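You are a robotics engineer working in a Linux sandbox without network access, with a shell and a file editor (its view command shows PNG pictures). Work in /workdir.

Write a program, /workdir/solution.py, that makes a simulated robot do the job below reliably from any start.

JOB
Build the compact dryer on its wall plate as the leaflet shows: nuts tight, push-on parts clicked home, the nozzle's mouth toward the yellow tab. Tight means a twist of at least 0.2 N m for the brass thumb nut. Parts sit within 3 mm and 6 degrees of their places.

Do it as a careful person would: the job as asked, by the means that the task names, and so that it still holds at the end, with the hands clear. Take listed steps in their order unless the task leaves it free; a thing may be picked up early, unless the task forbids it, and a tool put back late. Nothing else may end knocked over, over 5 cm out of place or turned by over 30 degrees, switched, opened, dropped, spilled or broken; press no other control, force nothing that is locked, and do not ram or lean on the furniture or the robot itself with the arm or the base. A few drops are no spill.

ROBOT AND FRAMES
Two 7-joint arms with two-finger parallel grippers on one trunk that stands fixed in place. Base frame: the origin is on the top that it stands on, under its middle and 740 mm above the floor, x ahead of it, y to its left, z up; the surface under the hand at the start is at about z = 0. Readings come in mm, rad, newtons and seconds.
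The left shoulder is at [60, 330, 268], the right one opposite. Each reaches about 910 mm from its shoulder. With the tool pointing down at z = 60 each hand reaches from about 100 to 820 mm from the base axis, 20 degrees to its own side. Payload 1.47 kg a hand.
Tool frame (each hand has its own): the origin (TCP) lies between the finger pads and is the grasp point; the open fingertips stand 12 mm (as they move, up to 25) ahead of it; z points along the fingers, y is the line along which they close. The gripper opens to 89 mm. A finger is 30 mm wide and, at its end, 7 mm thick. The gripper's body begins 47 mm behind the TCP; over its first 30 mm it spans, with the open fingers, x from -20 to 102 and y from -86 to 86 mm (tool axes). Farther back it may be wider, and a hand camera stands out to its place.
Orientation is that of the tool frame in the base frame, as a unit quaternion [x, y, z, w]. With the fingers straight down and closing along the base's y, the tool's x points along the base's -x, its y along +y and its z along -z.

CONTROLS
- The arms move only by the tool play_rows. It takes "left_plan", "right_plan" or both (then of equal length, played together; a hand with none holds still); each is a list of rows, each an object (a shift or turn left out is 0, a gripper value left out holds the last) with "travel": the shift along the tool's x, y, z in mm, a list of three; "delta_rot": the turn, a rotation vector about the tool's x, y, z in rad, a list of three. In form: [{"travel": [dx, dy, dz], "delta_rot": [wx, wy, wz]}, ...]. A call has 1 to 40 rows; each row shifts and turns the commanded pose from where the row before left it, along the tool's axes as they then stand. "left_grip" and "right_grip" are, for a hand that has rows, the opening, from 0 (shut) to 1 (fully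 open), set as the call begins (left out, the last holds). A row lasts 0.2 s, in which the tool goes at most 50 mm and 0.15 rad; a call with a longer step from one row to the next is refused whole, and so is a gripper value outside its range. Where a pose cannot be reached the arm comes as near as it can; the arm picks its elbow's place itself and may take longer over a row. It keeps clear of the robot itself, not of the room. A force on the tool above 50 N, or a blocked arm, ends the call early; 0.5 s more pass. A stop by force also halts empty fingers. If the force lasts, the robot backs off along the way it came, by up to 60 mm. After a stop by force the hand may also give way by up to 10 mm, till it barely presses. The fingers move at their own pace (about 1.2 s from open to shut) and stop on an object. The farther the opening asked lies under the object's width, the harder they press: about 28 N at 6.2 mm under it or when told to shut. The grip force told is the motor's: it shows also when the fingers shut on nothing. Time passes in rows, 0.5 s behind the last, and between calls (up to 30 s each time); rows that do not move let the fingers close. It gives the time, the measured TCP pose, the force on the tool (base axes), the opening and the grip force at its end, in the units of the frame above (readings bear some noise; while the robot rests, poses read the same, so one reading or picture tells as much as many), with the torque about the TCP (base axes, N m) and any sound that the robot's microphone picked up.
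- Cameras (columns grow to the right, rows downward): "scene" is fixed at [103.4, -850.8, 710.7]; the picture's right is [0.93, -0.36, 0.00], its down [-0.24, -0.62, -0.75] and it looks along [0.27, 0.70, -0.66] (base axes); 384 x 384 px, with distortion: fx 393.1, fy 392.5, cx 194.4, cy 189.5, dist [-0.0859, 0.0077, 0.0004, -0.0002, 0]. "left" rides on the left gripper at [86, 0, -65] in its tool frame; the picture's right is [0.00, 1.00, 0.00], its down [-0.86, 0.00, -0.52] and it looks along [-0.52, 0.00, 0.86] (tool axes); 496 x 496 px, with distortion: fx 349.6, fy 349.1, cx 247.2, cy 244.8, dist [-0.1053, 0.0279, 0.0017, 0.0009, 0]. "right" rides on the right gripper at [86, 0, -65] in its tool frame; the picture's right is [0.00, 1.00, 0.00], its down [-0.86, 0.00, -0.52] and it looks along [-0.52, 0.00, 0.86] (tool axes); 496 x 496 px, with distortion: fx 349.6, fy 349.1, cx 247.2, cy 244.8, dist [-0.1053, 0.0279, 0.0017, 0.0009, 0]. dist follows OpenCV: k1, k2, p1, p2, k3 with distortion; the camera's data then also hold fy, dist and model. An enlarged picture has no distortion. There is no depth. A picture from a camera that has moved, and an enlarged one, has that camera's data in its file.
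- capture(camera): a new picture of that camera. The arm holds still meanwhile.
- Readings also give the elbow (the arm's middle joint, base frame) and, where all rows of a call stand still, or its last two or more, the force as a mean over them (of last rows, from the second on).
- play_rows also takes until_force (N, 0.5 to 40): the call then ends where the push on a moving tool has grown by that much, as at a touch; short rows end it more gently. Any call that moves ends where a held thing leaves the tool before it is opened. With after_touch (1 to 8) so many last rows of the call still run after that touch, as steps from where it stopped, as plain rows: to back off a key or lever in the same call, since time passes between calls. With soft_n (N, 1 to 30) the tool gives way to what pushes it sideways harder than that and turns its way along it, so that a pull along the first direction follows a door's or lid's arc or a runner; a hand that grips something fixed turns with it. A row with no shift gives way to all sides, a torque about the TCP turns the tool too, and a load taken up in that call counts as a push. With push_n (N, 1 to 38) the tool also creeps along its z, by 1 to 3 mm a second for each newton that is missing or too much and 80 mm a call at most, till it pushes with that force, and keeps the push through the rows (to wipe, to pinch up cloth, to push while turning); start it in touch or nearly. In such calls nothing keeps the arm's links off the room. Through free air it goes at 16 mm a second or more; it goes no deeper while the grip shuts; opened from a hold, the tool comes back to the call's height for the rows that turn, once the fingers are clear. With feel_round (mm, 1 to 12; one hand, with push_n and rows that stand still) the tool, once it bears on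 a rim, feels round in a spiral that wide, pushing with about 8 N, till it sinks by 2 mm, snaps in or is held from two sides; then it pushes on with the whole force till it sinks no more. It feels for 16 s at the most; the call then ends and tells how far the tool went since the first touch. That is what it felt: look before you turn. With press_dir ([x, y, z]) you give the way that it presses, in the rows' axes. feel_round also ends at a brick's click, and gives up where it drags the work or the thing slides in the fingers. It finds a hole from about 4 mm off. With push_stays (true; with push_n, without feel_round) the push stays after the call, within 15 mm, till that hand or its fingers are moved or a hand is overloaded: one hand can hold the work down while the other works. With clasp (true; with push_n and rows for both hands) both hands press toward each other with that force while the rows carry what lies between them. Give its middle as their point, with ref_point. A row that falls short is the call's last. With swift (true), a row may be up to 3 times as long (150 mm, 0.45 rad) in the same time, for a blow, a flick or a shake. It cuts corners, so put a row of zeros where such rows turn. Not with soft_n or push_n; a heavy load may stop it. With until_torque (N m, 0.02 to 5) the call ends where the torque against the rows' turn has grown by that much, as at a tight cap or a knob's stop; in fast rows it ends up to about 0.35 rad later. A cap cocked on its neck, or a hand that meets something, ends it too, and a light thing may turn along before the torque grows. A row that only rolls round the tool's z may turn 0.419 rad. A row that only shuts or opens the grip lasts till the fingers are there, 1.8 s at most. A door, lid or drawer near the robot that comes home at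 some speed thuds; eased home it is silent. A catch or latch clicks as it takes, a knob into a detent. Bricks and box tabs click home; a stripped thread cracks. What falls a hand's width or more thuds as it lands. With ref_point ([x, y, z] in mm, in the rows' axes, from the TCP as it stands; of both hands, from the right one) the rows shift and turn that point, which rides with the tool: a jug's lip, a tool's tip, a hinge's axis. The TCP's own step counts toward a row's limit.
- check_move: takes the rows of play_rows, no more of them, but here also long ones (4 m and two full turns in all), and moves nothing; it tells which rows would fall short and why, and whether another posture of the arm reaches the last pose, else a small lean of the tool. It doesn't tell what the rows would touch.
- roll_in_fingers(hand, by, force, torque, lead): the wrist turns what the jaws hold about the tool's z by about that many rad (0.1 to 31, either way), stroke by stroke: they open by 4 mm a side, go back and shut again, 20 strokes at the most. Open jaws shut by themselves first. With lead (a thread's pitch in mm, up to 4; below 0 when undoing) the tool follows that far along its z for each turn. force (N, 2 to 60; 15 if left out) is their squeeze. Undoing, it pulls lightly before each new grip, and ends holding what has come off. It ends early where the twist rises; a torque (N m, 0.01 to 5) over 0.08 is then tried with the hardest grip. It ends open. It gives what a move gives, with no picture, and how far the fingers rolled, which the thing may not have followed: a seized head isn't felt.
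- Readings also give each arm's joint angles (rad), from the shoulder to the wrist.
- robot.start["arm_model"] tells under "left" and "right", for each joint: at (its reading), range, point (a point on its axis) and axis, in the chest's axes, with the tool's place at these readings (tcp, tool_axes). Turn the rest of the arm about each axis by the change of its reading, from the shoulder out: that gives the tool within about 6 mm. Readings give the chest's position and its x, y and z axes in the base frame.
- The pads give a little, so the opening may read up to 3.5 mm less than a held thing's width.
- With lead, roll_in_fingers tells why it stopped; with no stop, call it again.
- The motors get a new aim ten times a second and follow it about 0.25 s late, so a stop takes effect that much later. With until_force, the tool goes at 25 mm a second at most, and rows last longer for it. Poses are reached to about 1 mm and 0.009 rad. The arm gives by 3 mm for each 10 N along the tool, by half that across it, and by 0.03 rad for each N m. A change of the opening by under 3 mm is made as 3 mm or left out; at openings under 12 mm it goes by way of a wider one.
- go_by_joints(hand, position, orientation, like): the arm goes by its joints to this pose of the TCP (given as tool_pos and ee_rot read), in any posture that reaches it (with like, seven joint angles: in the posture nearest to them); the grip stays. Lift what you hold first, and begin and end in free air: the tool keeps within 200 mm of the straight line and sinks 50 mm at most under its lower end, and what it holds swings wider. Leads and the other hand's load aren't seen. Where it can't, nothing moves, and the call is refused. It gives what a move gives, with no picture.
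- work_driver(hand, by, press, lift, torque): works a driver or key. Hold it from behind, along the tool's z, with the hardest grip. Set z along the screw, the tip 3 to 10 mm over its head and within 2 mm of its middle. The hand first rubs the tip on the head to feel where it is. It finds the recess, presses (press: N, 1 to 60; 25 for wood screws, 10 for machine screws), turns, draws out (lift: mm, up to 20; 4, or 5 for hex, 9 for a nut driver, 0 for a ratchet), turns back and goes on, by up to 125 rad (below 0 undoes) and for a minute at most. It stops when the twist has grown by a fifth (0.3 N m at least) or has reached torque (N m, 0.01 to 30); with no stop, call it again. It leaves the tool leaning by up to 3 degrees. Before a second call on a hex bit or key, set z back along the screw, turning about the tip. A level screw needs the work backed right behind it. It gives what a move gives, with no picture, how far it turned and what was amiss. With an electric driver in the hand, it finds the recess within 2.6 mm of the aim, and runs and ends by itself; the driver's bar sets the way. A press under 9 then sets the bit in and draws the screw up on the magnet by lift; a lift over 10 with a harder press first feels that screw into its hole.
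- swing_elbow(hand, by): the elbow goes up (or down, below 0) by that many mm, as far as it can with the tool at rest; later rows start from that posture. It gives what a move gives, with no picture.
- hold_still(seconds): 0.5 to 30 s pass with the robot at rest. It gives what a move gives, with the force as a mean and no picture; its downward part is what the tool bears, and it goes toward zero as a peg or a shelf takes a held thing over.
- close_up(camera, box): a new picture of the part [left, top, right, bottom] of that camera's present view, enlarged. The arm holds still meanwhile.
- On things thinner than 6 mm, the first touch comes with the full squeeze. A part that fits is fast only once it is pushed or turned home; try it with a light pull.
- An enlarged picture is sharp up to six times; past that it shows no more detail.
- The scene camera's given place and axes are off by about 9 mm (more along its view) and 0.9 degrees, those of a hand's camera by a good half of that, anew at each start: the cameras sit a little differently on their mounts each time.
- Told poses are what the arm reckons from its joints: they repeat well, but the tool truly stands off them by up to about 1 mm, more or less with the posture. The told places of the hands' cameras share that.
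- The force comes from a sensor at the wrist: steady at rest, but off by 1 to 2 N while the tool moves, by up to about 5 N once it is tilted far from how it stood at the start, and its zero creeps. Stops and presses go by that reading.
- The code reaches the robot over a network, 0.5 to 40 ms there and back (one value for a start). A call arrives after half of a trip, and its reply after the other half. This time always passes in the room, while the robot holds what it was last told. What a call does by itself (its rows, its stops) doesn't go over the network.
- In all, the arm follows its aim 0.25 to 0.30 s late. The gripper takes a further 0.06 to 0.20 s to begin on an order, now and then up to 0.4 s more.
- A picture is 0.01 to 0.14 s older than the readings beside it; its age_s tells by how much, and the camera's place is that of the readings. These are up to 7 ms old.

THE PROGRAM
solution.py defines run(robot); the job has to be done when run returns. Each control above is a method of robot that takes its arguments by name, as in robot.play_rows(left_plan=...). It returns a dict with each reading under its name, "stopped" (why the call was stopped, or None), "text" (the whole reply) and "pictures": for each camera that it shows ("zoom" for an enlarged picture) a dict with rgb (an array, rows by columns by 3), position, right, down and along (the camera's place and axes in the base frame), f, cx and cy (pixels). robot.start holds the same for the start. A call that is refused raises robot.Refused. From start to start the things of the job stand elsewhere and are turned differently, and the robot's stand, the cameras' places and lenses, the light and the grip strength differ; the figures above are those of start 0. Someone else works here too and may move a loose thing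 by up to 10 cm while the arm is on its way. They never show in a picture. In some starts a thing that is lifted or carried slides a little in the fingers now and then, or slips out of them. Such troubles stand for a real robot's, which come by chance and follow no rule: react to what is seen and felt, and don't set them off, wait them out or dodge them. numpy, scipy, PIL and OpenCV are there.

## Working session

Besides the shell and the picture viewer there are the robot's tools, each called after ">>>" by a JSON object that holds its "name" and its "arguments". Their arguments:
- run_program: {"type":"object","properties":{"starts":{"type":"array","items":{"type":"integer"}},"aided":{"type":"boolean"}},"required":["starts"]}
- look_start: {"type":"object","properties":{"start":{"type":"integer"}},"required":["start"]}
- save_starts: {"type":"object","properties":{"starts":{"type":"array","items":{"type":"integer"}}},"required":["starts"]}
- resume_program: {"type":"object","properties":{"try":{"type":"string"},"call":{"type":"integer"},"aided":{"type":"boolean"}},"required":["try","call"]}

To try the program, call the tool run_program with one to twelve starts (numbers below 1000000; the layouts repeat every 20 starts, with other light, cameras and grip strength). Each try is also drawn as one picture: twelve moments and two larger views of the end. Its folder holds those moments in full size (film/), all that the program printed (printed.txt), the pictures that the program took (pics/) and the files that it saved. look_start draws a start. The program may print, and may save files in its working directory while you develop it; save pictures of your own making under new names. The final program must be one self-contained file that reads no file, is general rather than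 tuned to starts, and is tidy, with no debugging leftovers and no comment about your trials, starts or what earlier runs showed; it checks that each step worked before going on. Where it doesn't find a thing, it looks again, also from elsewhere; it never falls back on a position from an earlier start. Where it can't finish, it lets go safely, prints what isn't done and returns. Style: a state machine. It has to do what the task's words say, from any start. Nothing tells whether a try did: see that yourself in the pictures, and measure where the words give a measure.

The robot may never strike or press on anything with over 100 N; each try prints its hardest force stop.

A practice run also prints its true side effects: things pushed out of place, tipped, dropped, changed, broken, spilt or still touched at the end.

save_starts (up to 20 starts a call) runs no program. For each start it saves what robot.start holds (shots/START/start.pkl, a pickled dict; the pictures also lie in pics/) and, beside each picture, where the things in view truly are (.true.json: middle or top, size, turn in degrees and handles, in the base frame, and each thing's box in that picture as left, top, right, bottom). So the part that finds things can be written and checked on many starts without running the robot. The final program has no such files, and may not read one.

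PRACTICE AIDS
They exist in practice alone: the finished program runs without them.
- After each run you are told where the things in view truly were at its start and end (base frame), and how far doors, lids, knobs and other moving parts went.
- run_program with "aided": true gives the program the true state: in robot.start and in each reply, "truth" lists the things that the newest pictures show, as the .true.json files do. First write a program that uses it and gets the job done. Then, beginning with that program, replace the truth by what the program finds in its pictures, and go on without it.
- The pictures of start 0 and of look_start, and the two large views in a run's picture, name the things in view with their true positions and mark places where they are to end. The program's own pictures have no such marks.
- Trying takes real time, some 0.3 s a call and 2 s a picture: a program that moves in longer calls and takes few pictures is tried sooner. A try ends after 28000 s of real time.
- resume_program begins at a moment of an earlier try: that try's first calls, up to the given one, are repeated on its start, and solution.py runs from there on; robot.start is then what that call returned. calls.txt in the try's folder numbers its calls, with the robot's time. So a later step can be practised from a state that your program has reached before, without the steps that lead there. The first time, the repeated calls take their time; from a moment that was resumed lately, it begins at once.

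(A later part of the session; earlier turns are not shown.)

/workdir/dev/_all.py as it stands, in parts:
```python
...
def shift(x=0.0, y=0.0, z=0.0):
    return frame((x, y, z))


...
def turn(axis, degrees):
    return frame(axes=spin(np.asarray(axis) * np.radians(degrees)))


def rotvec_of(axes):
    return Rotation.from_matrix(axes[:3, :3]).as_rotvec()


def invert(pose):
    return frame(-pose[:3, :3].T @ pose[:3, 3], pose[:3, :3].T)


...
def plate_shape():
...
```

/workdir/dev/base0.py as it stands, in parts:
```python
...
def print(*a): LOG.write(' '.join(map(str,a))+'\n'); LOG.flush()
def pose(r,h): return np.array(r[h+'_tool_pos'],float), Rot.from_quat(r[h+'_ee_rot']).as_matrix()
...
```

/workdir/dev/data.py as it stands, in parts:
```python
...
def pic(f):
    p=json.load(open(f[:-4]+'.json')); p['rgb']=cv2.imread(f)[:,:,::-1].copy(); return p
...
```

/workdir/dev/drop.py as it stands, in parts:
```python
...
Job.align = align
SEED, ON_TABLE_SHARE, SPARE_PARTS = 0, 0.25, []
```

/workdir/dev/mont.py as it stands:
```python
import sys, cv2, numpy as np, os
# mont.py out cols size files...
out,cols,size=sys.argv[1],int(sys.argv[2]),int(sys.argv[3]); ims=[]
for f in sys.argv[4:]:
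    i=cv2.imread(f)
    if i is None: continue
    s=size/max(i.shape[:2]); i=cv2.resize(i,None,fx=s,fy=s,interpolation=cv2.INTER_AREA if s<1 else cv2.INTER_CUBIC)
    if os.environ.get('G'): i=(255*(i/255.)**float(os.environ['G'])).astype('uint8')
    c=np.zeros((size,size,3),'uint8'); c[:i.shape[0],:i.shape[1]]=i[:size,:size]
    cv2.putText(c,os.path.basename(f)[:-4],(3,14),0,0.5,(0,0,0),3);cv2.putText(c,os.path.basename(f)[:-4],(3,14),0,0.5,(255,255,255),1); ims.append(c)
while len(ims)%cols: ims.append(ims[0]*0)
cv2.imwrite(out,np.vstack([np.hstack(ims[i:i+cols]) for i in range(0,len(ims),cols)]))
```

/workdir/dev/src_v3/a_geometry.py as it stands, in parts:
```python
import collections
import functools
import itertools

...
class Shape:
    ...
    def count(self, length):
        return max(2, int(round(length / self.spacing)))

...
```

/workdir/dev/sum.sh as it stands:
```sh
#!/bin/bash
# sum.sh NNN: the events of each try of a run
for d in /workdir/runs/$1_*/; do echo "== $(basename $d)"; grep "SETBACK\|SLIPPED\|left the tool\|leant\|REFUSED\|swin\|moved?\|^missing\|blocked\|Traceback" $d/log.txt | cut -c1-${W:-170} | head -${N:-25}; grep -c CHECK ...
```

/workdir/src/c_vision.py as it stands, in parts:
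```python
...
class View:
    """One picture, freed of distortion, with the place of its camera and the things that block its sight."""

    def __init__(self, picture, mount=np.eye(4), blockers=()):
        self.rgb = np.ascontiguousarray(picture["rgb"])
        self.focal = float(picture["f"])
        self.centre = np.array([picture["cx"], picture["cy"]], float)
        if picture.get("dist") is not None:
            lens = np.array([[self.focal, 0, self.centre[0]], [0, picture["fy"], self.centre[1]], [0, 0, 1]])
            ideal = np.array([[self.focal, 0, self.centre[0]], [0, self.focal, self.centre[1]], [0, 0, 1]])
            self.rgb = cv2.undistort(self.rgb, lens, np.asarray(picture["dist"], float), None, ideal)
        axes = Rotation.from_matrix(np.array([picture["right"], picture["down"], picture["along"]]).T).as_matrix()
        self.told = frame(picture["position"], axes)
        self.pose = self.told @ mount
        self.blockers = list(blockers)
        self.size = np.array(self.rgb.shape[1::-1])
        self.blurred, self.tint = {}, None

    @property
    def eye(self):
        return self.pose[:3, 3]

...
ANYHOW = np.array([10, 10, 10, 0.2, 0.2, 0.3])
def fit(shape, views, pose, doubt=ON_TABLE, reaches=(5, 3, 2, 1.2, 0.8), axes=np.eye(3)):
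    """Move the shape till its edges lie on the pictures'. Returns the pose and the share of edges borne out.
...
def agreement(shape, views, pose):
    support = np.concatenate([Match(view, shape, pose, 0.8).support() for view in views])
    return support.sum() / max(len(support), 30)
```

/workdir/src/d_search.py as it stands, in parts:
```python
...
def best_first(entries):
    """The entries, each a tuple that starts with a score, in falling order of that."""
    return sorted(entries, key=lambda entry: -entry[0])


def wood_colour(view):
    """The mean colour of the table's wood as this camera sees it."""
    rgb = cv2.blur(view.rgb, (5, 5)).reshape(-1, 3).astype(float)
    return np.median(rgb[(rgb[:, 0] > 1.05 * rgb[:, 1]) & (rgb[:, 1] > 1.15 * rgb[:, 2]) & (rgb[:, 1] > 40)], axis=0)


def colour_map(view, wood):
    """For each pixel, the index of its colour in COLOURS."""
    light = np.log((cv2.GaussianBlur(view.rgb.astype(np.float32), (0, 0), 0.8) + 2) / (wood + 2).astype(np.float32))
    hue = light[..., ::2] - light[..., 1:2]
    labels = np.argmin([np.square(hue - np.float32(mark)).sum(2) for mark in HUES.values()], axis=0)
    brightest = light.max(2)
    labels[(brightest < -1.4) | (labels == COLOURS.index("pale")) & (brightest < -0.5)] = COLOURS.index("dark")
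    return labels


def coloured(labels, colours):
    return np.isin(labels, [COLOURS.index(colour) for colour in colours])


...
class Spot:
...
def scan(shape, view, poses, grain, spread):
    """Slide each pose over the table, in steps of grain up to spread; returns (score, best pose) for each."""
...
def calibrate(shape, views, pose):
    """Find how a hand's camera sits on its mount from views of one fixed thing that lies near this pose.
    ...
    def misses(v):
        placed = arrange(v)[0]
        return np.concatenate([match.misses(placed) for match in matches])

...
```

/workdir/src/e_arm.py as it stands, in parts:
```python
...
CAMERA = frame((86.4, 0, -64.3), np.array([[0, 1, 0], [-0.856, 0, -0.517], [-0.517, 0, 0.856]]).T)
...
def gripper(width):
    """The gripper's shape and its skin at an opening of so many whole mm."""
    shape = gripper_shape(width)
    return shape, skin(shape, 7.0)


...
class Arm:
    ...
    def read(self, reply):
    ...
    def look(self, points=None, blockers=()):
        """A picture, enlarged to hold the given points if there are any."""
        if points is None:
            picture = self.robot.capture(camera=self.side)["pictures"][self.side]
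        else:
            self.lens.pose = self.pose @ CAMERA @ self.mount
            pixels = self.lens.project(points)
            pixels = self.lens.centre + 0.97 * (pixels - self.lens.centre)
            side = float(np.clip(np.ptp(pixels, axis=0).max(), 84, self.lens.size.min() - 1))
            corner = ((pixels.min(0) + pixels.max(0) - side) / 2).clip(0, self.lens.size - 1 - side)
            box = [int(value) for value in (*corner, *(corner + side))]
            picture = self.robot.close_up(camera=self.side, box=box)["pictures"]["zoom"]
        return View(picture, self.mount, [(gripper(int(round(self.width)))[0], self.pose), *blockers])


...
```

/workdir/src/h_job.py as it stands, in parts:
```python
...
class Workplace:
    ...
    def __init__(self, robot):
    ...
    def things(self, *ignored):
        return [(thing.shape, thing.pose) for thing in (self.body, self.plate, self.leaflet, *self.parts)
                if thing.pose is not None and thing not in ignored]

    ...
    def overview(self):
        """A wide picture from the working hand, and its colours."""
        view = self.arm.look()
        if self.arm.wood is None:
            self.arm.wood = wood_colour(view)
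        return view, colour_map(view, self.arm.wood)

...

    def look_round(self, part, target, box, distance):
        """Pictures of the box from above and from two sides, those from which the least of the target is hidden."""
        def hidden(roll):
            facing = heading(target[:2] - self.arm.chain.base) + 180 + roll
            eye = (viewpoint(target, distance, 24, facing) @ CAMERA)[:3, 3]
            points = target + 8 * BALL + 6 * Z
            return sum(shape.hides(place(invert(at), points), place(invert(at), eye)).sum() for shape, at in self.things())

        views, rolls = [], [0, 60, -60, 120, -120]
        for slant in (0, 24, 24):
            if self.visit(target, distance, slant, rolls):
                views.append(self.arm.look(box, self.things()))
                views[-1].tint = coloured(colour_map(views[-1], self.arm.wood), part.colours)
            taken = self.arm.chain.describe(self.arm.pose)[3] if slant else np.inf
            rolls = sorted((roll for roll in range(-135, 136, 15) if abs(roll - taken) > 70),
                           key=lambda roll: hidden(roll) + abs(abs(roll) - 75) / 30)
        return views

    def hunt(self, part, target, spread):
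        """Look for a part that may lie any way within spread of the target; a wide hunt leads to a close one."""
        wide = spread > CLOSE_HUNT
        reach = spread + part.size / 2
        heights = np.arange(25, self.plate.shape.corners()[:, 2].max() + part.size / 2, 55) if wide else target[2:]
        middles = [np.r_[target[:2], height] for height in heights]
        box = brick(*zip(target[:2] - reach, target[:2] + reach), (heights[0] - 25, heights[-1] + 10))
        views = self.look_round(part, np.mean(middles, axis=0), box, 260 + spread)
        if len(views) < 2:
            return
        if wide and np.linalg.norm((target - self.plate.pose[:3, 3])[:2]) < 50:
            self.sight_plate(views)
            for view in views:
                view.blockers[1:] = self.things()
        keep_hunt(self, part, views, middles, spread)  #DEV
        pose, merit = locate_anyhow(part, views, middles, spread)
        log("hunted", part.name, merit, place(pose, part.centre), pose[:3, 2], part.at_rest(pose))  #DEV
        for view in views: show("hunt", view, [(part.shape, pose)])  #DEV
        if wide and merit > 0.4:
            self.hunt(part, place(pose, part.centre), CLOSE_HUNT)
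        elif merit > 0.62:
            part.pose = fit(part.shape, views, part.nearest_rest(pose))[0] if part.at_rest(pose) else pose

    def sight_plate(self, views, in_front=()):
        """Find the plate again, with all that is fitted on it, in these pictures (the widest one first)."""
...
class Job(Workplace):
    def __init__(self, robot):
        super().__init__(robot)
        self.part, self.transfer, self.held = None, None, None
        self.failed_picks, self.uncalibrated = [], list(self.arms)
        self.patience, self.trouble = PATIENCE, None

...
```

```bash
cd /workdir; python3 - <<'E'
def sub(f,a,b,n=1):
    s=open(f).read(); assert s.count(a)>=1,(f,a); open(f,'w').write(s.replace(a,b) if n==0 else s.replace(a,b,n))
f='src/h_job.py'
sub(f,'''    def look_round(self, part, target, box, distance):
        """Pictures of the box from above and from two sides, those from which the least of the target is hidden."""''','''    def look_round(self, target, box, distance):
        """Pictures of the box from above and from the two sides from which the least of the target is hidden."""''')
sub(f,'''                views.append(self.arm.look(box, self.things()))
                views[-1].tint = coloured(colour_map(views[-1], self.arm.wood), part.colours)
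''','''                views.append(self.arm.look(box, self.things()))
''')
sub(f,'''        views = self.look_round(part, np.mean(middles, axis=0), box, 260 + spread)''','''        views = self.look_round(np.mean(middles, axis=0), box, 260 + spread)''')
sub(f,'''        if wide and np.linalg.norm((target - self.plate.pose[:3, 3])[:2]) < 50:
            self.sight_plate(views)
            for view in views:
                view.blockers[1:] = self.things()
''','''        if wide and np.linalg.norm((target - self.plate.pose[:3, 3])[:2]) < 50 and not part.hides_plate:
            self.sight_plate(views)
        views = [view.searched_for(coloured(colour_map(view), part.colours), self.things()) for view in views]
''')
sub(f,'''        view = self.arm.look()
        if self.arm.wood is None:
            self.arm.wood = wood_colour(view)
        return view, colour_map(view, self.arm.wood)''','''        view = self.arm.look()
        if view.wood is None:
            view.wood = self.arm.wood = wood_colour(view)
        return view, colour_map(view)''')
sub(f,'colour_map(view, self.arm.wood)','colour_map(view)')
sub('src/d_search.py','''def colour_map(view, wood):''','''def colour_map(view):''')
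sub('src/d_search.py','''(0, 0), 0.8) + 2) / (wood + 2).astype(np.float32))''','''(0, 0), 0.8) + 2) / np.float32(view.wood + 2))''')
sub('src/c_vision.py','''    def __init__(self, picture, mount=np.eye(4), blockers=()):''','''    def __init__(self, picture, mount=np.eye(4), blockers=(), wood=None):''')
sub('src/c_vision.py','''        self.blurred, self.tint = {}, None
''','''        self.wood, self.tint, self.blurred = wood, None, {}

    def searched_for(self, tint, known):
        """This picture, set up for finding the one thing, in the colours of the mask tint, that isn't known."""
        view = copy.copy(self)
        view.tint, view.blockers = tint, [self.blockers[0], *known]
        return view
''')
sub('src/a_geometry.py','import collections\n','import collections\nimport copy\n')
sub('src/e_arm.py','''self.pose), *blockers])''','''self.pose), *blockers], self.wood)''')
sub('dev/drop.py','SEED, ON_TABLE_SHARE, SPARE_PARTS = 0, 0.25, []','SEED, ON_TABLE_SHARE, SPARE_PARTS = 1, 0.15, []')
E
dev/mk.sh
```

```text
(no output)
```

>>> {"name": "run_program", "arguments": {"starts": [41,43,44,45,48,58], "aided": true}}

```text
start 41: the program ran to its end; ended at 709 s after 426 calls; force stops 0; side effects: none; picture: runs/025_start41/film.png
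truly, at the start (base frame, mm): white capacitor middle [257.0, -358.0, 26.0], turned -9.0 degrees; fan motor middle [436.0, -440.0, 27.0], turned -138.0 degrees; black fan housing middle [491.0, -670.0, 30.0], turned 95.0 degrees; blue timer middle [509.0, -533.0, 14.0], turned 47.0 degrees; green terminal block middle [320.0, -446.0, 8.0], turned -50.0 degrees; red fuse carrier middle [356.0, 15.0, 7.0], turned 145.0 degrees; orange fan middle [377.0, -553.0, 11.0], turned -173.0 degrees; brass thumb nut middle [472.0, -350.0, 10.0], turned -34.0 degrees; brass thumb nut middle [494.0, -230.0, 10.0], turned -161.0 degrees; yellow air filter middle [80.0, -508.0, 9.0], turned -159.0 degrees; brown heater middle [210.0, -64.0, 20.0], turned -104.0 degrees; white dryer cover middle [581.0, 127.0, 56.0], turned -166.0 degrees; air nozzle middle [144.0, 47.0, 21.0], turned -74.0 degrees; teal button cap middle [349.0, -49.0, 10.0], turned -164.0 degrees; dryer leaflet middle [639.0, -260.0, 133.0], turned -90.0 degrees; dryer wall plate middle [357.0, -210.0, 41.0], turned -90.0 degrees
truly, at the end (base frame, mm): white capacitor middle [257.0, -358.0, 26.0], turned -9.0 degrees; fan motor middle [436.0, -440.0, 27.0], turned -138.0 degrees; black fan housing middle [491.0, -670.0, 30.0], turned 95.0 degrees; blue timer middle [509.0, -533.0, 14.0], turned 47.0 degrees; green terminal block middle [320.0, -446.0, 8.0], turned -50.0 degrees; red fuse carrier middle [356.0, 15.0, 7.0], turned 145.0 degrees; orange fan middle [377.0, -553.0, 11.0], turned -173.0 degrees; brass thumb nut middle [472.0, -350.0, 10.0], turned -34.0 degrees; brass thumb nut middle [494.0, -230.0, 10.0], turned -161.0 degrees; yellow air filter middle [80.0, -508.0, 9.0], turned -159.0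 degrees; brown heater middle [210.0, -64.0, 20.0], turned -104.0 degrees; white dryer cover middle [581.0, 127.0, 56.0], turned -166.0 degrees; air nozzle middle [144.0, 47.0, 21.0], turned -74.0 degrees; teal button cap middle [349.0, -49.0, 10.0], turned -164.0 degrees; manifold board middle [327.0, 760.0, 18.0], turned -90.0 degrees; brass manifold pipe middle [473.0, 760.0, 27.0], turned -90.0 degrees
Not fitted: fuse carrier, terminal block, timer, motor, capacitor, fan, fan housing, thumb nut, thumb nut, heater, air filter, cover, button cap, nozzle (the views of the plate don't agree).

start 43: the program crashed; ended at 1446 s after 687 calls; force stops 0; side effects: hd cover is still touched; picture: runs/025_start43/film.png
truly, at the start (base frame, mm): white capacitor middle [463.0, 4.0, 26.0], turned -5.0 degrees; fan motor middle [484.0, -475.0, 27.0], turned -146.0 degrees; black fan housing middle [398.0, -322.0, 30.0], turned -84.0 degrees; blue timer middle [108.0, -9.0, 14.0], turned -87.0 degrees; green terminal block middle [393.0, -493.0, 8.0], turned -43.0 degrees; red fuse carrier middle [311.0, 139.0, 7.0], turned 127.0 degrees; orange fan middle [212.0, -339.0, 11.0], turned -167.0 degrees; brass thumb nut middle [91.0, -187.0, 10.0], turned 179.0 degrees; brass thumb nut middle [74.0, -109.0, 10.0], turned 7.0 degrees; yellow air filter middle [268.0, -199.0, 9.0], turned 32.0 degrees; brown heater middle [280.0, 388.0, 20.0], turned -85.0 degrees; white dryer cover middle [447.0, 320.0, 56.0], turned -5.0 degrees; air nozzle middle [142.0, 99.0, 21.0], turned -79.0 degrees; teal button cap middle [401.0, 173.0, 10.0], turned 16.0 degrees; dryer leaflet middle [589.0, -60.0, 133.0], turned -90.0 degrees; dryer wall plate middle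 [307.0, -10.0, 41.0], turned -90.0 degrees
truly, at the end (base frame, mm): white capacitor middle [302.0, -75.0, 30.0], turned -5.0 degrees; black fan housing middle [340.0, 12.0, 54.0], turned -91.0 degrees; blue timer middle [363.0, -78.0, 26.0], turned 90.0 degrees; green terminal block middle [255.0, -70.0, 18.0], turned 90.0 degrees; red fuse carrier middle [265.0, 52.0, 20.0], turned -90.0 degrees; brass thumb nut middle [351.0, -42.0, 80.0], turned -4.0 degrees; brass thumb nut middle [351.0, 66.0, 80.0], turned 45.0 degrees; yellow air filter middle [352.0, 12.0, 79.0], turned 40.0 degrees; brown heater middle [267.0, -10.0, 43.0], turned 67.0 degrees; white dryer cover middle [317.0, -13.0, 150.0], turned -95.0 degrees; air nozzle middle [142.0, 99.0, 21.0], turned -79.0 degrees; teal button cap middle [401.0, 173.0, 10.0], turned 16.0 degrees; dryer wall plate middle [307.0, -10.0, 41.0], turned -90.0 degrees; dryer leaflet middle [589.0, -60.0, 133.0], turned -90.0 degrees
Traceback (most recent call last):
  File "solution.py", line 2140, in run
    job.run()
    ~~~~~~~^^
  File "solution.py", line 1742, in run
    state = state()
  File "solution.py", line 2107, in put_back
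    for transfer.goal in [transfer.origin] * part.at_rest(transfer.origin) + goals:
                         ~~~~~~~~~~~~~~~~~~^~~~~~~~~~~~~~~~~~~~~~~~~~~~~~~
TypeError: can't multiply sequence by non-int of type 'numpy.bool'

start 44: the program ran to its end; ended at 1556 s after 765 calls; force stops 0; side effects: none; picture: runs/025_start44/film.png
truly, at the start (base frame, mm): white capacitor middle [185.0, -217.0, 26.0], turned -143.0 degrees; fan motor middle [158.0, 31.0, 27.0], turned 1.0 degrees; black fan housing middle [425.0, -208.0, 30.0], turned 4.0 degrees; blue timer middle [483.0, -56.0, 14.0], turned -81.0 degrees; green terminal block middle [237.0, -62.0, 8.0], turned -157.0 degrees; red fuse carrier middle [559.0, 444.0, 7.0], turned 130.0 degrees; orange fan middle [298.0, -161.0, 11.0], turned -27.0 degrees; brass thumb nut middle [380.0, -76.0, 10.0], turned -41.0 degrees; brass thumb nut middle [169.0, -102.0, 10.0], turned 30.0 degrees; yellow air filter middle [524.0, -310.0, 9.0], turned -67.0 degrees; brown heater middle [502.0, 205.0, 20.0], turned 177.0 degrees; white dryer cover middle [397.0, 353.0, 56.0], turned -87.0 degrees; air nozzle middle [203.0, 378.0, 21.0], turned 142.0 degrees; teal button cap middle [247.0, 254.0, 10.0], turned -22.0 degrees; dryer wall plate middle [357.0, 90.0, 41.0], turned -90.0 degrees; dryer leaflet middle [645.0, 63.0, 133.0], turned -90.0 degrees
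truly, at the end (base frame, mm): white dryer cover middle [365.0, 90.0, 60.0], turned -91.0 degrees; air nozzle middle [203.0, 378.0, 21.0], turned 142.0 degrees; teal button cap middle [318.0, 149.0, 111.0], turned -42.0 degrees; white valve head middle [415.0, 640.0, 26.0], turned -90.0 degrees; white valve head middle [415.0, 690.0, 26.0], turned -90.0 degrees; blue valve knob middle [330.0, 659.0, 8.0], turned -90.0 degrees; white valve head middle [415.0, 740.0, 26.0], turned -90.0 degrees; blue valve knob middle [330.0, 727.0, 8.0], turned -90.0 degrees; orange flow limiter middle [255.0, 640.0, 9.0], turned -90.0 degrees; white valve head middle [415.0, 790.0, 26.0], turned -90.0 degrees; blue valve knob middle [330.0, 795.0, 8.0], turned -90.0 degrees
Not fitted: nozzle (the nozzle is not where it was).

start 45: the program ran to its end; ended at 1376 s after 664 calls; force stops 0; side effects: none; picture: runs/025_start45/film.png
truly, at the start (base frame, mm): white capacitor middle [360.0, -114.0, 26.0], turned -167.0 degrees; black fan housing middle [464.0, -250.0, 30.0], turned -90.0 degrees; blue timer middle [179.0, 38.0, 14.0], turned -4.0 degrees; green terminal block middle [480.0, -124.0, 8.0], turned 92.0 degrees; orange fan middle [359.0, -211.0, 11.0], turned -38.0 degrees; brass thumb nut middle [440.0, -353.0, 10.0], turned 36.0 degrees; yellow air filter middle [233.0, -364.0, 9.0], turned -162.0 degrees; brown heater middle [429.0, 200.0, 20.0], turned 156.0 degrees; white dryer cover middle [516.0, 421.0, 56.0], turned 143.0 degrees; air nozzle middle [275.0, 277.0, 21.0], turned 147.0 degrees; teal button cap middle [505.0, 130.0, 10.0], turned 103.0 degrees; dryer wall plate middle [357.0, 40.0, 41.0], turned -90.0 degrees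; dryer leaflet middle [642.0, 38.0, 133.0], turned -88.0 degrees
truly, at the end (base frame, mm): white dryer cover middle [365.0, 41.0, 60.0], turned -90.0 degrees; air nozzle middle [312.0, 41.0, 122.0], turned -90.0 degrees; teal button cap middle [317.0, 99.0, 111.0], turned -1.0 degrees; white valve head middle [415.0, 640.0, 26.0], turned -90.0 degrees; white valve head middle [415.0, 690.0, 26.0], turned -90.0 degrees; white valve head middle [415.0, 590.0, 26.0], turned -90.0 degrees; blue valve knob middle [330.0, 677.0, 8.0], turned -90.0 degrees; blue valve knob middle [330.0, 609.0, 8.0], turned -90.0 degrees; green flow limiter middle [255.0, 640.0, 9.0], turned -90.0 degrees; orange flow limiter middle [255.0, 690.0, 9.0], turned -90.0 degrees; orange flow limiter middle [255.0, 590.0, 9.0], turned -90.0 degrees
The dryer is built.

start 48: the program ran to its end; ended at 1219 s after 589 calls; force stops 0; side effects: none; picture: runs/025_start48/film.png
truly, at the start (base frame, mm): white capacitor middle [208.0, 68.0, 26.0], turned 143.0 degrees; fan motor middle [371.0, -275.0, 27.0], turned 140.0 degrees; black fan housing middle [506.0, -280.0, 30.0], turned 85.0 degrees; blue timer middle [448.0, -68.0, 14.0], turned 80.0 degrees; green terminal block middle [304.0, -82.0, 8.0], turned 30.0 degrees; red fuse carrier middle [104.0, 233.0, 7.0], turned 123.0 degrees; orange fan middle [289.0, -163.0, 11.0], turned 133.0 degrees; brass thumb nut middle [364.0, -120.0, 10.0], turned -116.0 degrees; brass thumb nut middle [531.0, -381.0, 10.0], turned 50.0 degrees; yellow air filter middle [152.0, -110.0, 9.0], turned -149.0 degrees; brown heater middle [393.0, 264.0, 20.0], turned -132.0 degrees; white dryer cover middle [461.0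, 462.0, 56.0], turned 128.0 degrees; air nozzle middle [178.0, 463.0, 21.0], turned 87.0 degrees; teal button cap middle [519.0, 237.0, 10.0], turned 25.0 degrees; dryer wall plate middle [357.0, 90.0, 41.0], turned -90.0 degrees; dryer leaflet middle [649.0, 35.0, 133.0], turned -90.0 degrees
truly, at the end (base frame, mm): white dryer cover middle [364.0, 91.0, 60.0], turned -90.0 degrees; air nozzle middle [312.0, 91.0, 121.0], turned -89.0 degrees; teal button cap middle [317.0, 149.0, 111.0], turned -57.0 degrees; white valve head middle [415.0, 640.0, 26.0], turned -90.0 degrees; white valve head middle [415.0, 690.0, 26.0], turned -90.0 degrees; blue valve knob middle [330.0, 659.0, 8.0], turned -90.0 degrees; orange flow limiter middle [255.0, 640.0, 9.0], turned -90.0 degrees; green flow limiter middle [255.0, 690.0, 9.0], turned -90.0 degrees
The dryer is built.

start 58: the program ran to its end; ended at 1417 s after 691 calls; force stops 0; side effects: none; picture: runs/025_start58/film.png
truly, at the start (base frame, mm): white capacitor middle [88.0, 6.0, 26.0], turned 53.0 degrees; fan motor middle [239.0, -189.0, 27.0], turned 1.0 degrees; black fan housing middle [375.0, -268.0, 30.0], turned -53.0 degrees; blue timer middle [437.0, -112.0, 21.0], turned -98.0 degrees; green terminal block middle [453.0, 27.0, 8.0], turned 47.0 degrees; red fuse carrier middle [167.0, 111.0, 7.0], turned -113.0 degrees; orange fan middle [218.0, -326.0, 11.0], turned -137.0 degrees; brass thumb nut middle [66.0, -215.0, 10.0], turned -18.0 degrees; brass thumb nut middle [274.0, -127.0, 10.0], turned -162.0 degrees; yellow air filter middle [551.0, -346.0, 9.0], turned 172.0 degrees; brown heater middle [534.0, 242.0, 20.0], turned 168.0 degrees; white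 dryer cover middle [351.0, 425.0, 56.0], turned -5.0 degrees; teal button cap middle [350.0, 240.0, 10.0], turned -4.0 degrees; dryer wall plate middle [307.0, 40.0, 41.0], turned -90.0 degrees; dryer leaflet middle [591.0, -25.0, 133.0], turned -91.0 degrees
truly, at the end (base frame, mm): white dryer cover middle [316.0, 40.0, 60.0], turned -90.0 degrees; air nozzle middle [263.0, 40.0, 123.0], turned -91.0 degrees; teal button cap middle [268.0, 98.0, 111.0], turned -51.0 degrees; blue valve knob middle [280.0, 609.0, 8.0], turned -90.0 degrees; orange flow limiter middle [205.0, 590.0, 9.0], turned -90.0 degrees
The dryer is built.
```

```bash
cd /workdir; N=14 W=200 dev/sum.sh 025; grep "^plate\|^calib\|^leaflet" runs/025_start41/log.txt | cut -c1-250 | head -20
```

```text
== 025_start41
  #27 t39.2 swin r by=75.88 [357.5, -222.1, 195.0] F [0.4, 0.0, 0.4] w 88.9 e555 
SETBACK the views of the plate don't agree wall 47 cpu 9
SETBACK the views of the plate don't agree wall 74 cpu 13
SETBACK the views of the plate don't agree wall 98 cpu 17
SETBACK the views of the plate don't agree wall 123 cpu 21
SETBACK the views of the plate don't agree wall 148 cpu 24
SETBACK the views of the plate don't agree wall 171 cpu 28
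SETBACK the views of the plate don't agree wall 195 cpu 32
SETBACK the views of the plate don't agree wall 219 cpu 35
SETBACK the views of the plate don't agree wall 246 cpu 39
SETBACK the views of the plate don't agree wall 269 cpu 43
SETBACK the views of the plate don't agree wall 295 cpu 47
SETBACK the views of the plate don't agree wall 320 cpu 51
0
== 025_start43
  #48 t71.3 swin r by=90.73 [284.8, -13.4, 202.5] F [0.1, 0.0, -0.2] w 88.7 e561 J[-1.4  0.2  2.3  2.3 -0.1  1.1 -2.2] 
missing []
SETBACK the fingers met something on their way down wall 98 cpu 21 TRUE [311.0, 139.0, 7.0] [127.0]
SLIPPED
  #277 t408.0 swin l by=76.8 [359.9, -196.0, 94.5] F [-0.3, 0.0, -0.4] w 36.0 e508 
SETBACK the capacitor has moved wall 300 cpu 47 TRUE [448.0, -49.0, 26.0] [-5.0]
  #366 t555.3 swin r by=74.32 [432.2, -13.6, 216.8] F [-0.3, -0.2, 0.0] w 88.7 e554 J[-0.6  0.2  1.3  2.  -0.1  1.  -1.2] 
SETBACK the thumb nut is not where it was wall 679 cpu 136 TRUE [351.0, -42.0, 80.0] [-4.0] TRUE [74.0, -109.0, 10.0] [7.0]
SETBACK the left arm did not get there: it fell short wall 722 cpu 149 TRUE [351.0, -42.0, 80.0] [-4.0] TRUE [301.0, -199.0, 10.0] [-47.0]
SETBACK the cover did not find its seat wall 1052 cpu 176 TRUE [317.0, -13.0, 151.0] [-95.0]
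12
== 025_start44
  #50 t71.4 swin r by=74.09 [336.1, 90.8, 203.0] F [-0.3, 0.0, 0.5] w 88.8 e538 J[ 0.2  0.3  0.8  1.8 -0.1  1.2 -2.2] 
missing []
  #162 t231.9 swin l by=158.46 [312.3, -228.8, 67.0] F [0.6, 0.4, -1.3] w 88.8 e454 left hand out of reach, approached as far as the arm can: row 1
SLIPPED
  #178 t253.2 swin l by=65.19 [200.1, 99.7, 102.1] F [0.4, 0.1, 0.3] w 48.0 e545 
  #207 t294.7 swin l by=107.67 [465.6, -54.7, 46.1] F [1.0, 0.2, -0.5] w 36.0 e502 
SETBACK the nozzle is not where it was wall 806 cpu 101 TRUE [203.0, 378.0, 21.0] [142.0]
SETBACK the nozzle is not where it was wall 844 cpu 113 TRUE [203.0, 378.0, 21.0] [142.0]
  #606 t1274.6 swin l by=106.77 [195.4, 337.7, 419.8] F [1.3, 0.6, 1.1] w 88.8 e469 
  #614 t1284.4 swin l by=71.89 [335.3, 659.5, 430.3] F [1.2, 0.6, 1.0] w 88.8 e561 J[ 0.3 -0.2 -1.   1.6 -0.2  1.7  0.2] 
SETBACK the nozzle is not where it was wall 886 cpu 124 TRUE [203.0, 378.0, 21.0] [142.0]
SETBACK the nozzle is not where it was wall 921 cpu 134 TRUE [203.0, 378.0, 21.0] [142.0]
SETBACK the nozzle is not where it was wall 931 cpu 137 TRUE [203.0, 378.0, 21.0] [142.0]
SETBACK the nozzle is not where it was wall 968 cpu 148 TRUE [203.0, 378.0, 21.0] [142.0]
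14
== 025_start45
  #48 t70.9 swin r by=101.78 [329.8, 29.7, 202.2] F [-0.1, 0.5, -0.1] w 88.8 e552 J[-0.5  0.2  1.4  2.1 -0.1  1.2 -2.1] 
missing []
  #135 t206.6 swin r by=79.2 [335.4, -658.4, 430.6] F [0.0, 0.0, -0.2] w 42.0 e558 J[-2.8  0.3  2.1  1.6 -0.2  1.7  0.2] 
15
== 025_start48
missing []
SLIPPED
  #144 t208.7 swin l by=93.5 [324.8, -72.0, 44.5] F [0.1, -0.9, -0.3] w 32.1 e464 
SETBACK the nozzle is not where it was wall 747 cpu 73 TRUE [178.0, 463.0, 21.0] [87.0]
  #517 t1091.2 swin l by=89.17 [210.7, 255.7, 307.3] F [0.3, 0.1, -1.1] w 88.8 e360 
  #519 t1095.0 swin l by=60.26 [42.8, 136.5, 205.2] F [0.3, 0.1, -0.9] w 88.8 e453 
  #524 t1101.9 swin l by=117.54 [105.3, 114.8, 206.6] F [0.0, 0.1, -0.7] w 88.8 e450 
  #535 t1126.7 swin l by=81.47 [188.3, 425.8, 204.5] F [0.4, 0.0, -0.8] w 88.8 e347 left hand out of reach, approached as far as the arm can: row 1
15
== 025_start58
  #49 t72.0 swin r by=128.34 [282.6, 38.5, 202.4] F [0.2, -0.3, 0.0] w 88.8 e556 J[-0.7  0.2  1.7  2.1 -0.1  1.1 -2.2] 
missing []
  #121 t156.6 play r plan=11 [272.6, 195.3, 87.9] F [-0.2, -0.1, 0.0] w 14.0 e484 J[ 0.6  0.6  0.7  1.8 -0.5  0.9  1. ] stopped in row 9 (right hand): the held thing left the tool; the commanded pose 
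SETBACK the right arm did not get there: stopped in row 9 (right hand): the held thing left the tool; the commanded pose is now the measured one wall 115 cpu 29 TRUE [230.0, 166.0, 7.0] [-66.0]
SLIPPED
SLIPPED
SETBACK the nozzle is not where it was wall 927 cpu 125 TRUE [163.0, 472.0, 21.0] [-19.0]
  #623 t1300.7 swin l by=75.09 [210.1, 263.4, 306.4] F [-0.6, -0.4, 0.5] w 88.4 e355 
  #625 t1304.7 swin l by=83.97 [42.1, 140.3, 205.4] F [-0.6, -0.3, 0.5] w 88.4 e449 
  #630 t1311.7 swin l by=127.63 [103.9, 119.9, 205.4] F [-0.2, -0.5, 1.0] w 88.4 e445 
  #645 t1344.7 swin l by=72.06 [199.2, 461.7, 206.6] F [-0.1, -0.1, 0.7] w 88.4 e431 
15
plate 0.33 [615.1  138.05  -0.  ]
plate 0.45 [ 368.79 -193.12   -0.02]
plate 0.27 [ 632.75 -239.6     0.  ]
plate 0.86 [ 362.54 -208.84    0.  ]
leaflet 0.7657082 [ 740.27 -255.58  300.01] -1.79
calibrated right [np.float64(0.87), np.float64(0.83), np.float64(0.87), np.float64(0.87), np.float64(0.84)] [ 364.66 -210.03    0.  ] -0.04 [-1.08  1.32  0.98] [ 0.25  0.29 -0.22]
calibrated left [np.float64(0.22), np.float64(0.21), np.float64(0.19), np.float64(0.19), np.float64(0.22)] [ 364.72 -209.89   -0.  ] -0.39 [ 0.41 -0.35  0.14] [-0.08 -0.06  0.35]
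plate 0.88 [ 364.18 -209.25   -0.03]
calibrated left [np.float64(0.18), np.float64(0.21), np.float64(0.2), np.float64(0.32), np.float64(0.26)] [ 364.14 -209.15   -0.03] -0.78 [ 0.65 -1.14  0.49] [-0.23 -0.1   0.72]
plate 0.89 [ 364.29 -209.43   -0.03]
calibrated left [np.float64(0.18), np.float64(0.23), np.float64(0.19), np.float64(0.31), np.float64(0.27)] [ 364.38 -209.3    -0.03] -1.25 [ 1.07 -0.54  0.78] [-0.1  -0.19  1.22]
plate 0.89 [ 364.29 -209.35   -0.03]
calibrated left [np.float64(0.18), np.float64(0.19), np.float64(0.2), np.float64(0.3), np.float64(0.28)] [ 364.38 -209.26   -0.03] -0.66 [ 0.62 -1.19  0.66] [-0.23 -0.1   0.65]
plate 0.89 [ 364.13 -209.15   -0.02]
calibrated left [np.float64(0.15), np.float64(0.19), np.float64(0.19), np.float64(0.31), np.float64(0.27)] [ 364.03 -209.14   -0.02] -0.58 [-0.21 -0.82  0.61] [-0.15  0.05  0.57]
plate 0.89 [ 364.51 -209.42   -0.02]
calibrated left [np.float64(0.2), np.float64(0.22), np.float64(0.2), np.float64(0.31), np.float64(0.27)] [ 364.59 -209.11   -0.02] -1.09 [ 0.67 -1.36  0.62] [-0.26 -0.13  1.07]
plate 0.89 [ 364.27 -209.33   -0.02]
calibrated left [np.float64(0.17), np.float64(0.21), np.float64(0.2), np.float64(0.28), np.float64(0.26)] [ 364.3  -209.25   -0.03] -0.77 [ 0.41 -0.75  0.56] [-0.15 -0.06  0.71]
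plate 0.89 [ 364.39 -209.51   -0.02]
```

```bash
cd /workdir; sed -n 28,62p runs/025_start41/log.txt | grep -v "^  miss" | cut -c1-200; ls runs/025_start41/pics | head -40 | tr '\n' ' '
```

```text
leaflet 0.7657082 [ 740.27 -255.58  300.01] -1.79
  ov001
STATE calibrate_cameras None
  #20 t31.8 play r plan=4 [373.7, -203.5, 323.3] F [0.0, -0.5, 0.0] w 88.9 e493 
  #23 t34.8 play r plan=12 [420.0, -253.8, 200.0] F [0.1, 0.2, 0.5] w 88.9 e551 J[-0.7 -0.4  0.8  2.4  0.4  1.1  0.6] 
  #26 t37.8 play r plan=12 [357.4, -222.3, 195.1] F [0.3, 0.0, 0.5] w 88.9 e485 J[-0.8 -0.8  1.1  2.4  0.5  1.3  1.8] 
  #27 t39.2 swin r by=75.88 [357.5, -222.1, 195.0] F [0.4, 0.0, 0.4] w 88.9 e555 
  #30 t42.9 play r plan=15 [373.2, -162.2, 217.6] F [0.2, 0.0, 0.2] w 88.9 e562 
  #31 t46.2 play r plan=14 [377.6, -101.0, 238.0] F [0.2, 0.2, 0.6] w 88.9 e565 
  #34 t49.2 play r plan=12 [335.9, -194.3, 202.2] F [0.2, 0.3, 0.5] w 88.9 e554 
calibrated right [np.float64(0.87), np.float64(0.83), np.float64(0.87), np.float64(0.87), np.float64(0.84)] [ 364.66 -210.03    0.  ] -0.04 [-1.08  1.32  0.98] [ 0.25  0.29 -0.22]
  #37 t54.0 play r plan=11 [410.3, -336.5, 282.7] F [0.1, 0.1, 0.3] w 88.9 e559 
  #38 t56.6 play r plan=10 [412.2, -498.0, 356.3] F [-0.3, 0.1, -0.4] w 88.9 e563 
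  #39 t59.2 play r plan=10 [336.2, -659.2, 430.0] F [0.3, 0.1, 0.6] w 88.9 e565 
  #41 t62.5 play l plan=14 [544.3, 442.3, 393.4] F [-0.4, 0.2, -0.6] w 88.9 e562 
  #42 t65.9 play l plan=14 [576.1, 102.2, 358.3] F [-0.3, 0.0, 0.0] w 88.9 e554 
  #43 t69.2 play l plan=14 [368.1, -219.0, 322.4] F [0.2, -0.2, 0.2] w 88.9 e534 J[ 0.3  0.3  0.9  1.6 -0.3  1.   0.2] 
  #46 t72.3 play l plan=12 [324.6, -271.4, 200.6] F [-0.2, -0.3, -0.1] w 88.9 e426 J[ 0.8  0.9  0.8  1.  -0.6  1.5 -0.7] 
  #49 t75.5 play l plan=13 [347.8, -205.8, 194.3] F [-0.4, 0.0, 0.1] w 88.9 e423 J[ 0.4  0.9  1.1  1.2 -0.6  1.6 -2. ] 
  #52 t79.7 play l plan=14 [357.3, -196.9, 197.3] F [-0.2, -0.2, 0.0] w 88.9 e456 J[ 0.5  0.8  0.8  1.2 -0.4  1.5 -0.4] 
000_left.json 000_left.png 000_right.json 000_right.png 000_scene.json 000_scene.png 010_left.json 010_left.png 019_right.json 019_right.png 023_right.json 023_right.png 026_zoom.json 026_zoom.png 029_zoom.json 029_zoom.png 034_zoom.json 034_zoom.png 039_zoom.json 039_zoom.png 043_zoom.json 043_zoom.png 055_zoom.json 055_zoom.png 058_zoom.json 058_zoom.png 062_zoom.json 062_zoom.png 068_zoom.json 068_zoom.png 072_zoom.json 072_zoom.png 084_right.json 084_right.png 095_zoom.json 095_zoom.png 099_zoom.json 099_zoom.png 103_zoom.json 103_zoom.png 
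```

```bash
cd /workdir; P=runs/025_start41/pics; python3 dev/mont.py pics/a.png 4 330 $P/010_left.png $P/026_zoom.png $P/055_zoom.png $P/058_zoom.png $P/062_zoom.png $P/068_zoom.png $P/072_zoom.png $P/000_left.png; cat $P/055_zoom.json | tr -d ' \n'; echo; cat $P/010_left.json | tr -d ' \n'; echo;  cat $P/026_zoom.json | tr -d ' \n'
```

```text
{"position":[396.2,-269.4,413.5],"right":[-0.8718,-0.49,-0.0008],"down":[-0.4825,0.8582,0.1752],"along":[-0.0851,0.1532,-0.9845],"f":656.5,"cx":244.7,"cy":264.1,"age_s":0.017}
{"position":[340.8,164.8,520.0],"right":[-0.5054,-0.863,0.0042],"down":[-0.863,0.5054,0.0052],"along":[-0.0066,-0.001,-1.0],"f":349.6,"cx":247.2,"cy":244.8,"fy":349.1,"dist":[-0.1053,0.0279,0.0017,0.0009,0],"model":"radial","age_s":0.017}
{"position":[426.9,-182.8,414.1],"right":[0.3746,-0.9272,-0.004],"down":[-0.9123,-0.3693,0.1772],"along":[-0.1658,-0.0627,-0.9842],"f":688.0,"cx":239.3,"cy":263.6,"age_s":0.043}
```

View /workdir/pics/a.png

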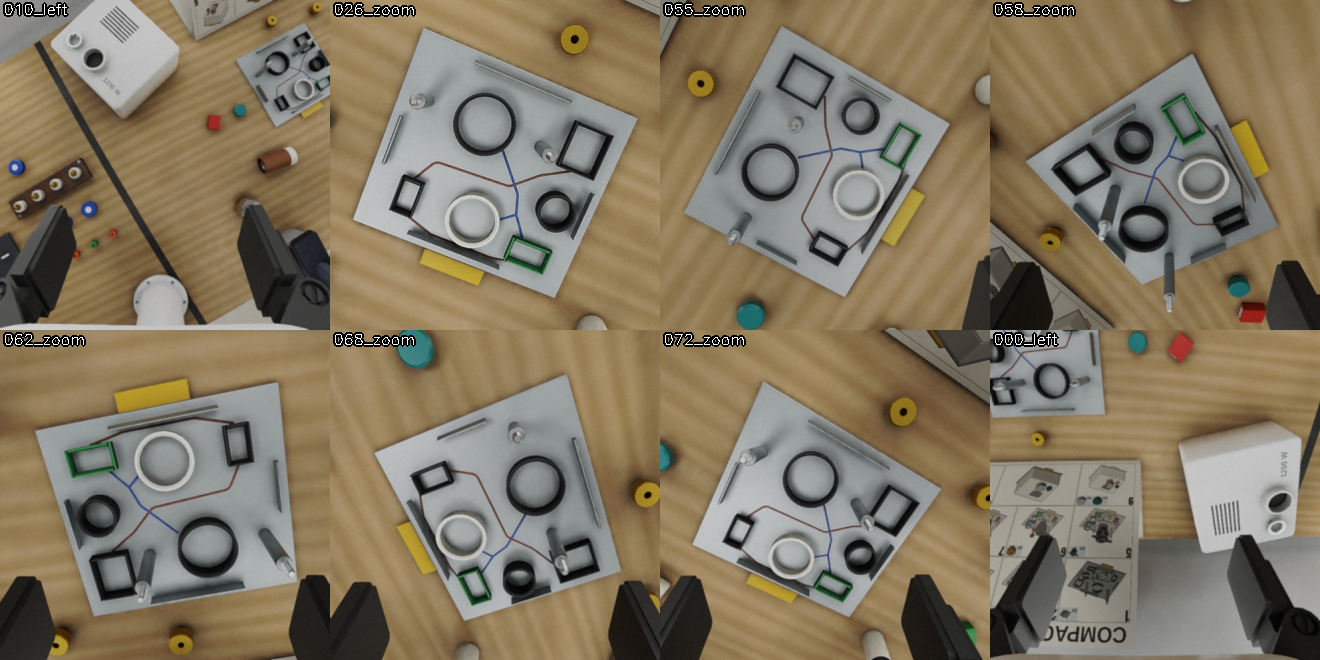

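```bash
cd /workdir; cat > dev/t_cal41.py <<'E'
exec(open('/workdir/dev/data.py').read())
P='runs/025_start41/pics/'
views=[View(pic(P+f'{n:03d}_zoom.png')) for n in (55,58,62,68,72)]
for v in views: v.blockers=[(gripper(89)[0],v.told@invert(CAMERA))]
shape=plate_shape(); pose=shift(364.66,-210.03)
ims=[]
for view in views:
    guesses = [shift(*depth * view.pose[:3, 2]) @ pose @ turn(Z, yaw) for depth in range(-24, 25, 4) for yaw in (-1, 0, 1)]
    ranked = best_first(scan(shape, view, guesses, 1.0, 28))
    fits = [fit(shape, [view], guess, ANYHOW, (2.5, 2, 1.5, 1.2, 0.8)) for _, guess in ranked[:3]]
    p,a=max(fits,key=lambda e:e[1]); m=invert(view.pose)@pose@invert(p)@view.pose
    print(a,(p-pose)[:3,3],np.degrees(rotvec_of(p@invert(pose))),'mount',m[:3,3],np.degrees(rotvec_of(m)))
p,m=calibrate(shape,views,pose); print(p[:3,3],m[:3,3],np.degrees(rotvec_of(m)),[agreement(shape,[v],p) for v in views])
E
python3 dev/t_cal41.py
```

```text
0.818259064094564 [  5.51   4.15 -11.8 ] [ 0.15 -0.27  0.06] mount [  4.57   1.17 -11.82] [-0.    0.3   0.11]
0.8004876938994867 [ 8.3   0.82 -9.84] [-0.16 -0.45 -0.14] mount [  4.06   1.91 -10.97] [0.09 0.47 0.15]
0.8225960136599063 [  1.58  -6.63 -11.5 ] [-0.53 -0.09  0.03] mount [  3.75   1.89 -11.82] [0.19 0.47 0.18]
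0.8213886281448479 [ -6.64  -1.08 -11.55] [ 0.    0.68 -0.05] mount [  2.43   2.58 -11.95] [0.24 0.61 0.19]
0.8074805995576544 [ -4.78   3.79 -11.36] [ 0.26  0.6  -0.01] mount [  3.16   3.7  -11.41] [0.4  0.49 0.16]
[ 364.73 -209.88   -0.  ] [ 0.52 -0.52  0.14] [-0.11 -0.08  0.33] [np.float64(0.22073413661433453), np.float64(0.2060870048483972), np.float64(0.1917809679973472), np.float64(0.18704535787609855), np.float64(0.2226232866787864)]
```

```bash
cd /workdir; cat >> dev/t_cal41.py <<'E'
_solve=solve
def solve(misses,matches,values,doubt,rounds=3):
    v=_solve(misses,matches,values,doubt,rounds)
    if len(v)>10: print([len(m.points) for m in matches],matches[0].span,v[:12],np.median(np.abs(misses(v))))
    return v
for v in views: v.pose=v.told
calibrate(shape,views,pose)
E
python3 dev/t_cal41.py | tail -6; diff <(sed -n '/^def calibrate/,$p' dev/src_v3/d_search.py) <(sed -n '/^def calibrate/,$p' src/d_search.py)
```

```text
[982, 1157, 1100, 1039, 986] 100 [  0.31  -0.2   -0.    -0.     0.     0.     3.81   1.67 -10.9    0.     0.01   0.  ] 0.419525900201896
[982, 1157, 1100, 1039, 986] 20 [  0.32  -0.27  -0.    -0.     0.    -0.     3.86   2.59 -11.37   0.     0.01   0.  ] 0.31358644468748054
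[982, 1157, 1100, 1039, 986] 6 [  0.35  -0.29  -0.    -0.     0.    -0.     3.71   2.59 -11.47   0.     0.01   0.  ] 0.2849978329329761
[0, 0, 0, 0, 0] 3.2825 [0. 0. 0. 0. 0. 0. 0. 0. 0. 0. 0. 0.] nan
[986, 1154, 1101, 1037, 977] 2.5 [ 0.07  0.1  -0.   -0.    0.   -0.01  0.71 -0.26 -0.01 -0.   -0.    0.01] 1.8386670512150685
[984, 1154, 1100, 1037, 976] 2.5 [ 0.07  0.15 -0.   -0.    0.   -0.01  0.52 -0.52  0.14 -0.   -0.    0.01] 1.7777606349492134
23c23
<         ranked = sorted(scan(shape, view, guesses, 1.0, 28), key=lambda entry: -entry[0])
---
>         ranked = best_first(scan(shape, view, guesses, 1.0, 28))
numpy/_core/fromnumeric.py:3860: RuntimeWarning: Mean of empty slice.
  return _methods._mean(a, axis=axis, dtype=dtype,
numpy/_core/_methods.py:144: RuntimeWarning: invalid value encountered in scalar divide
  ret = ret.dtype.type(ret / rcount)
```

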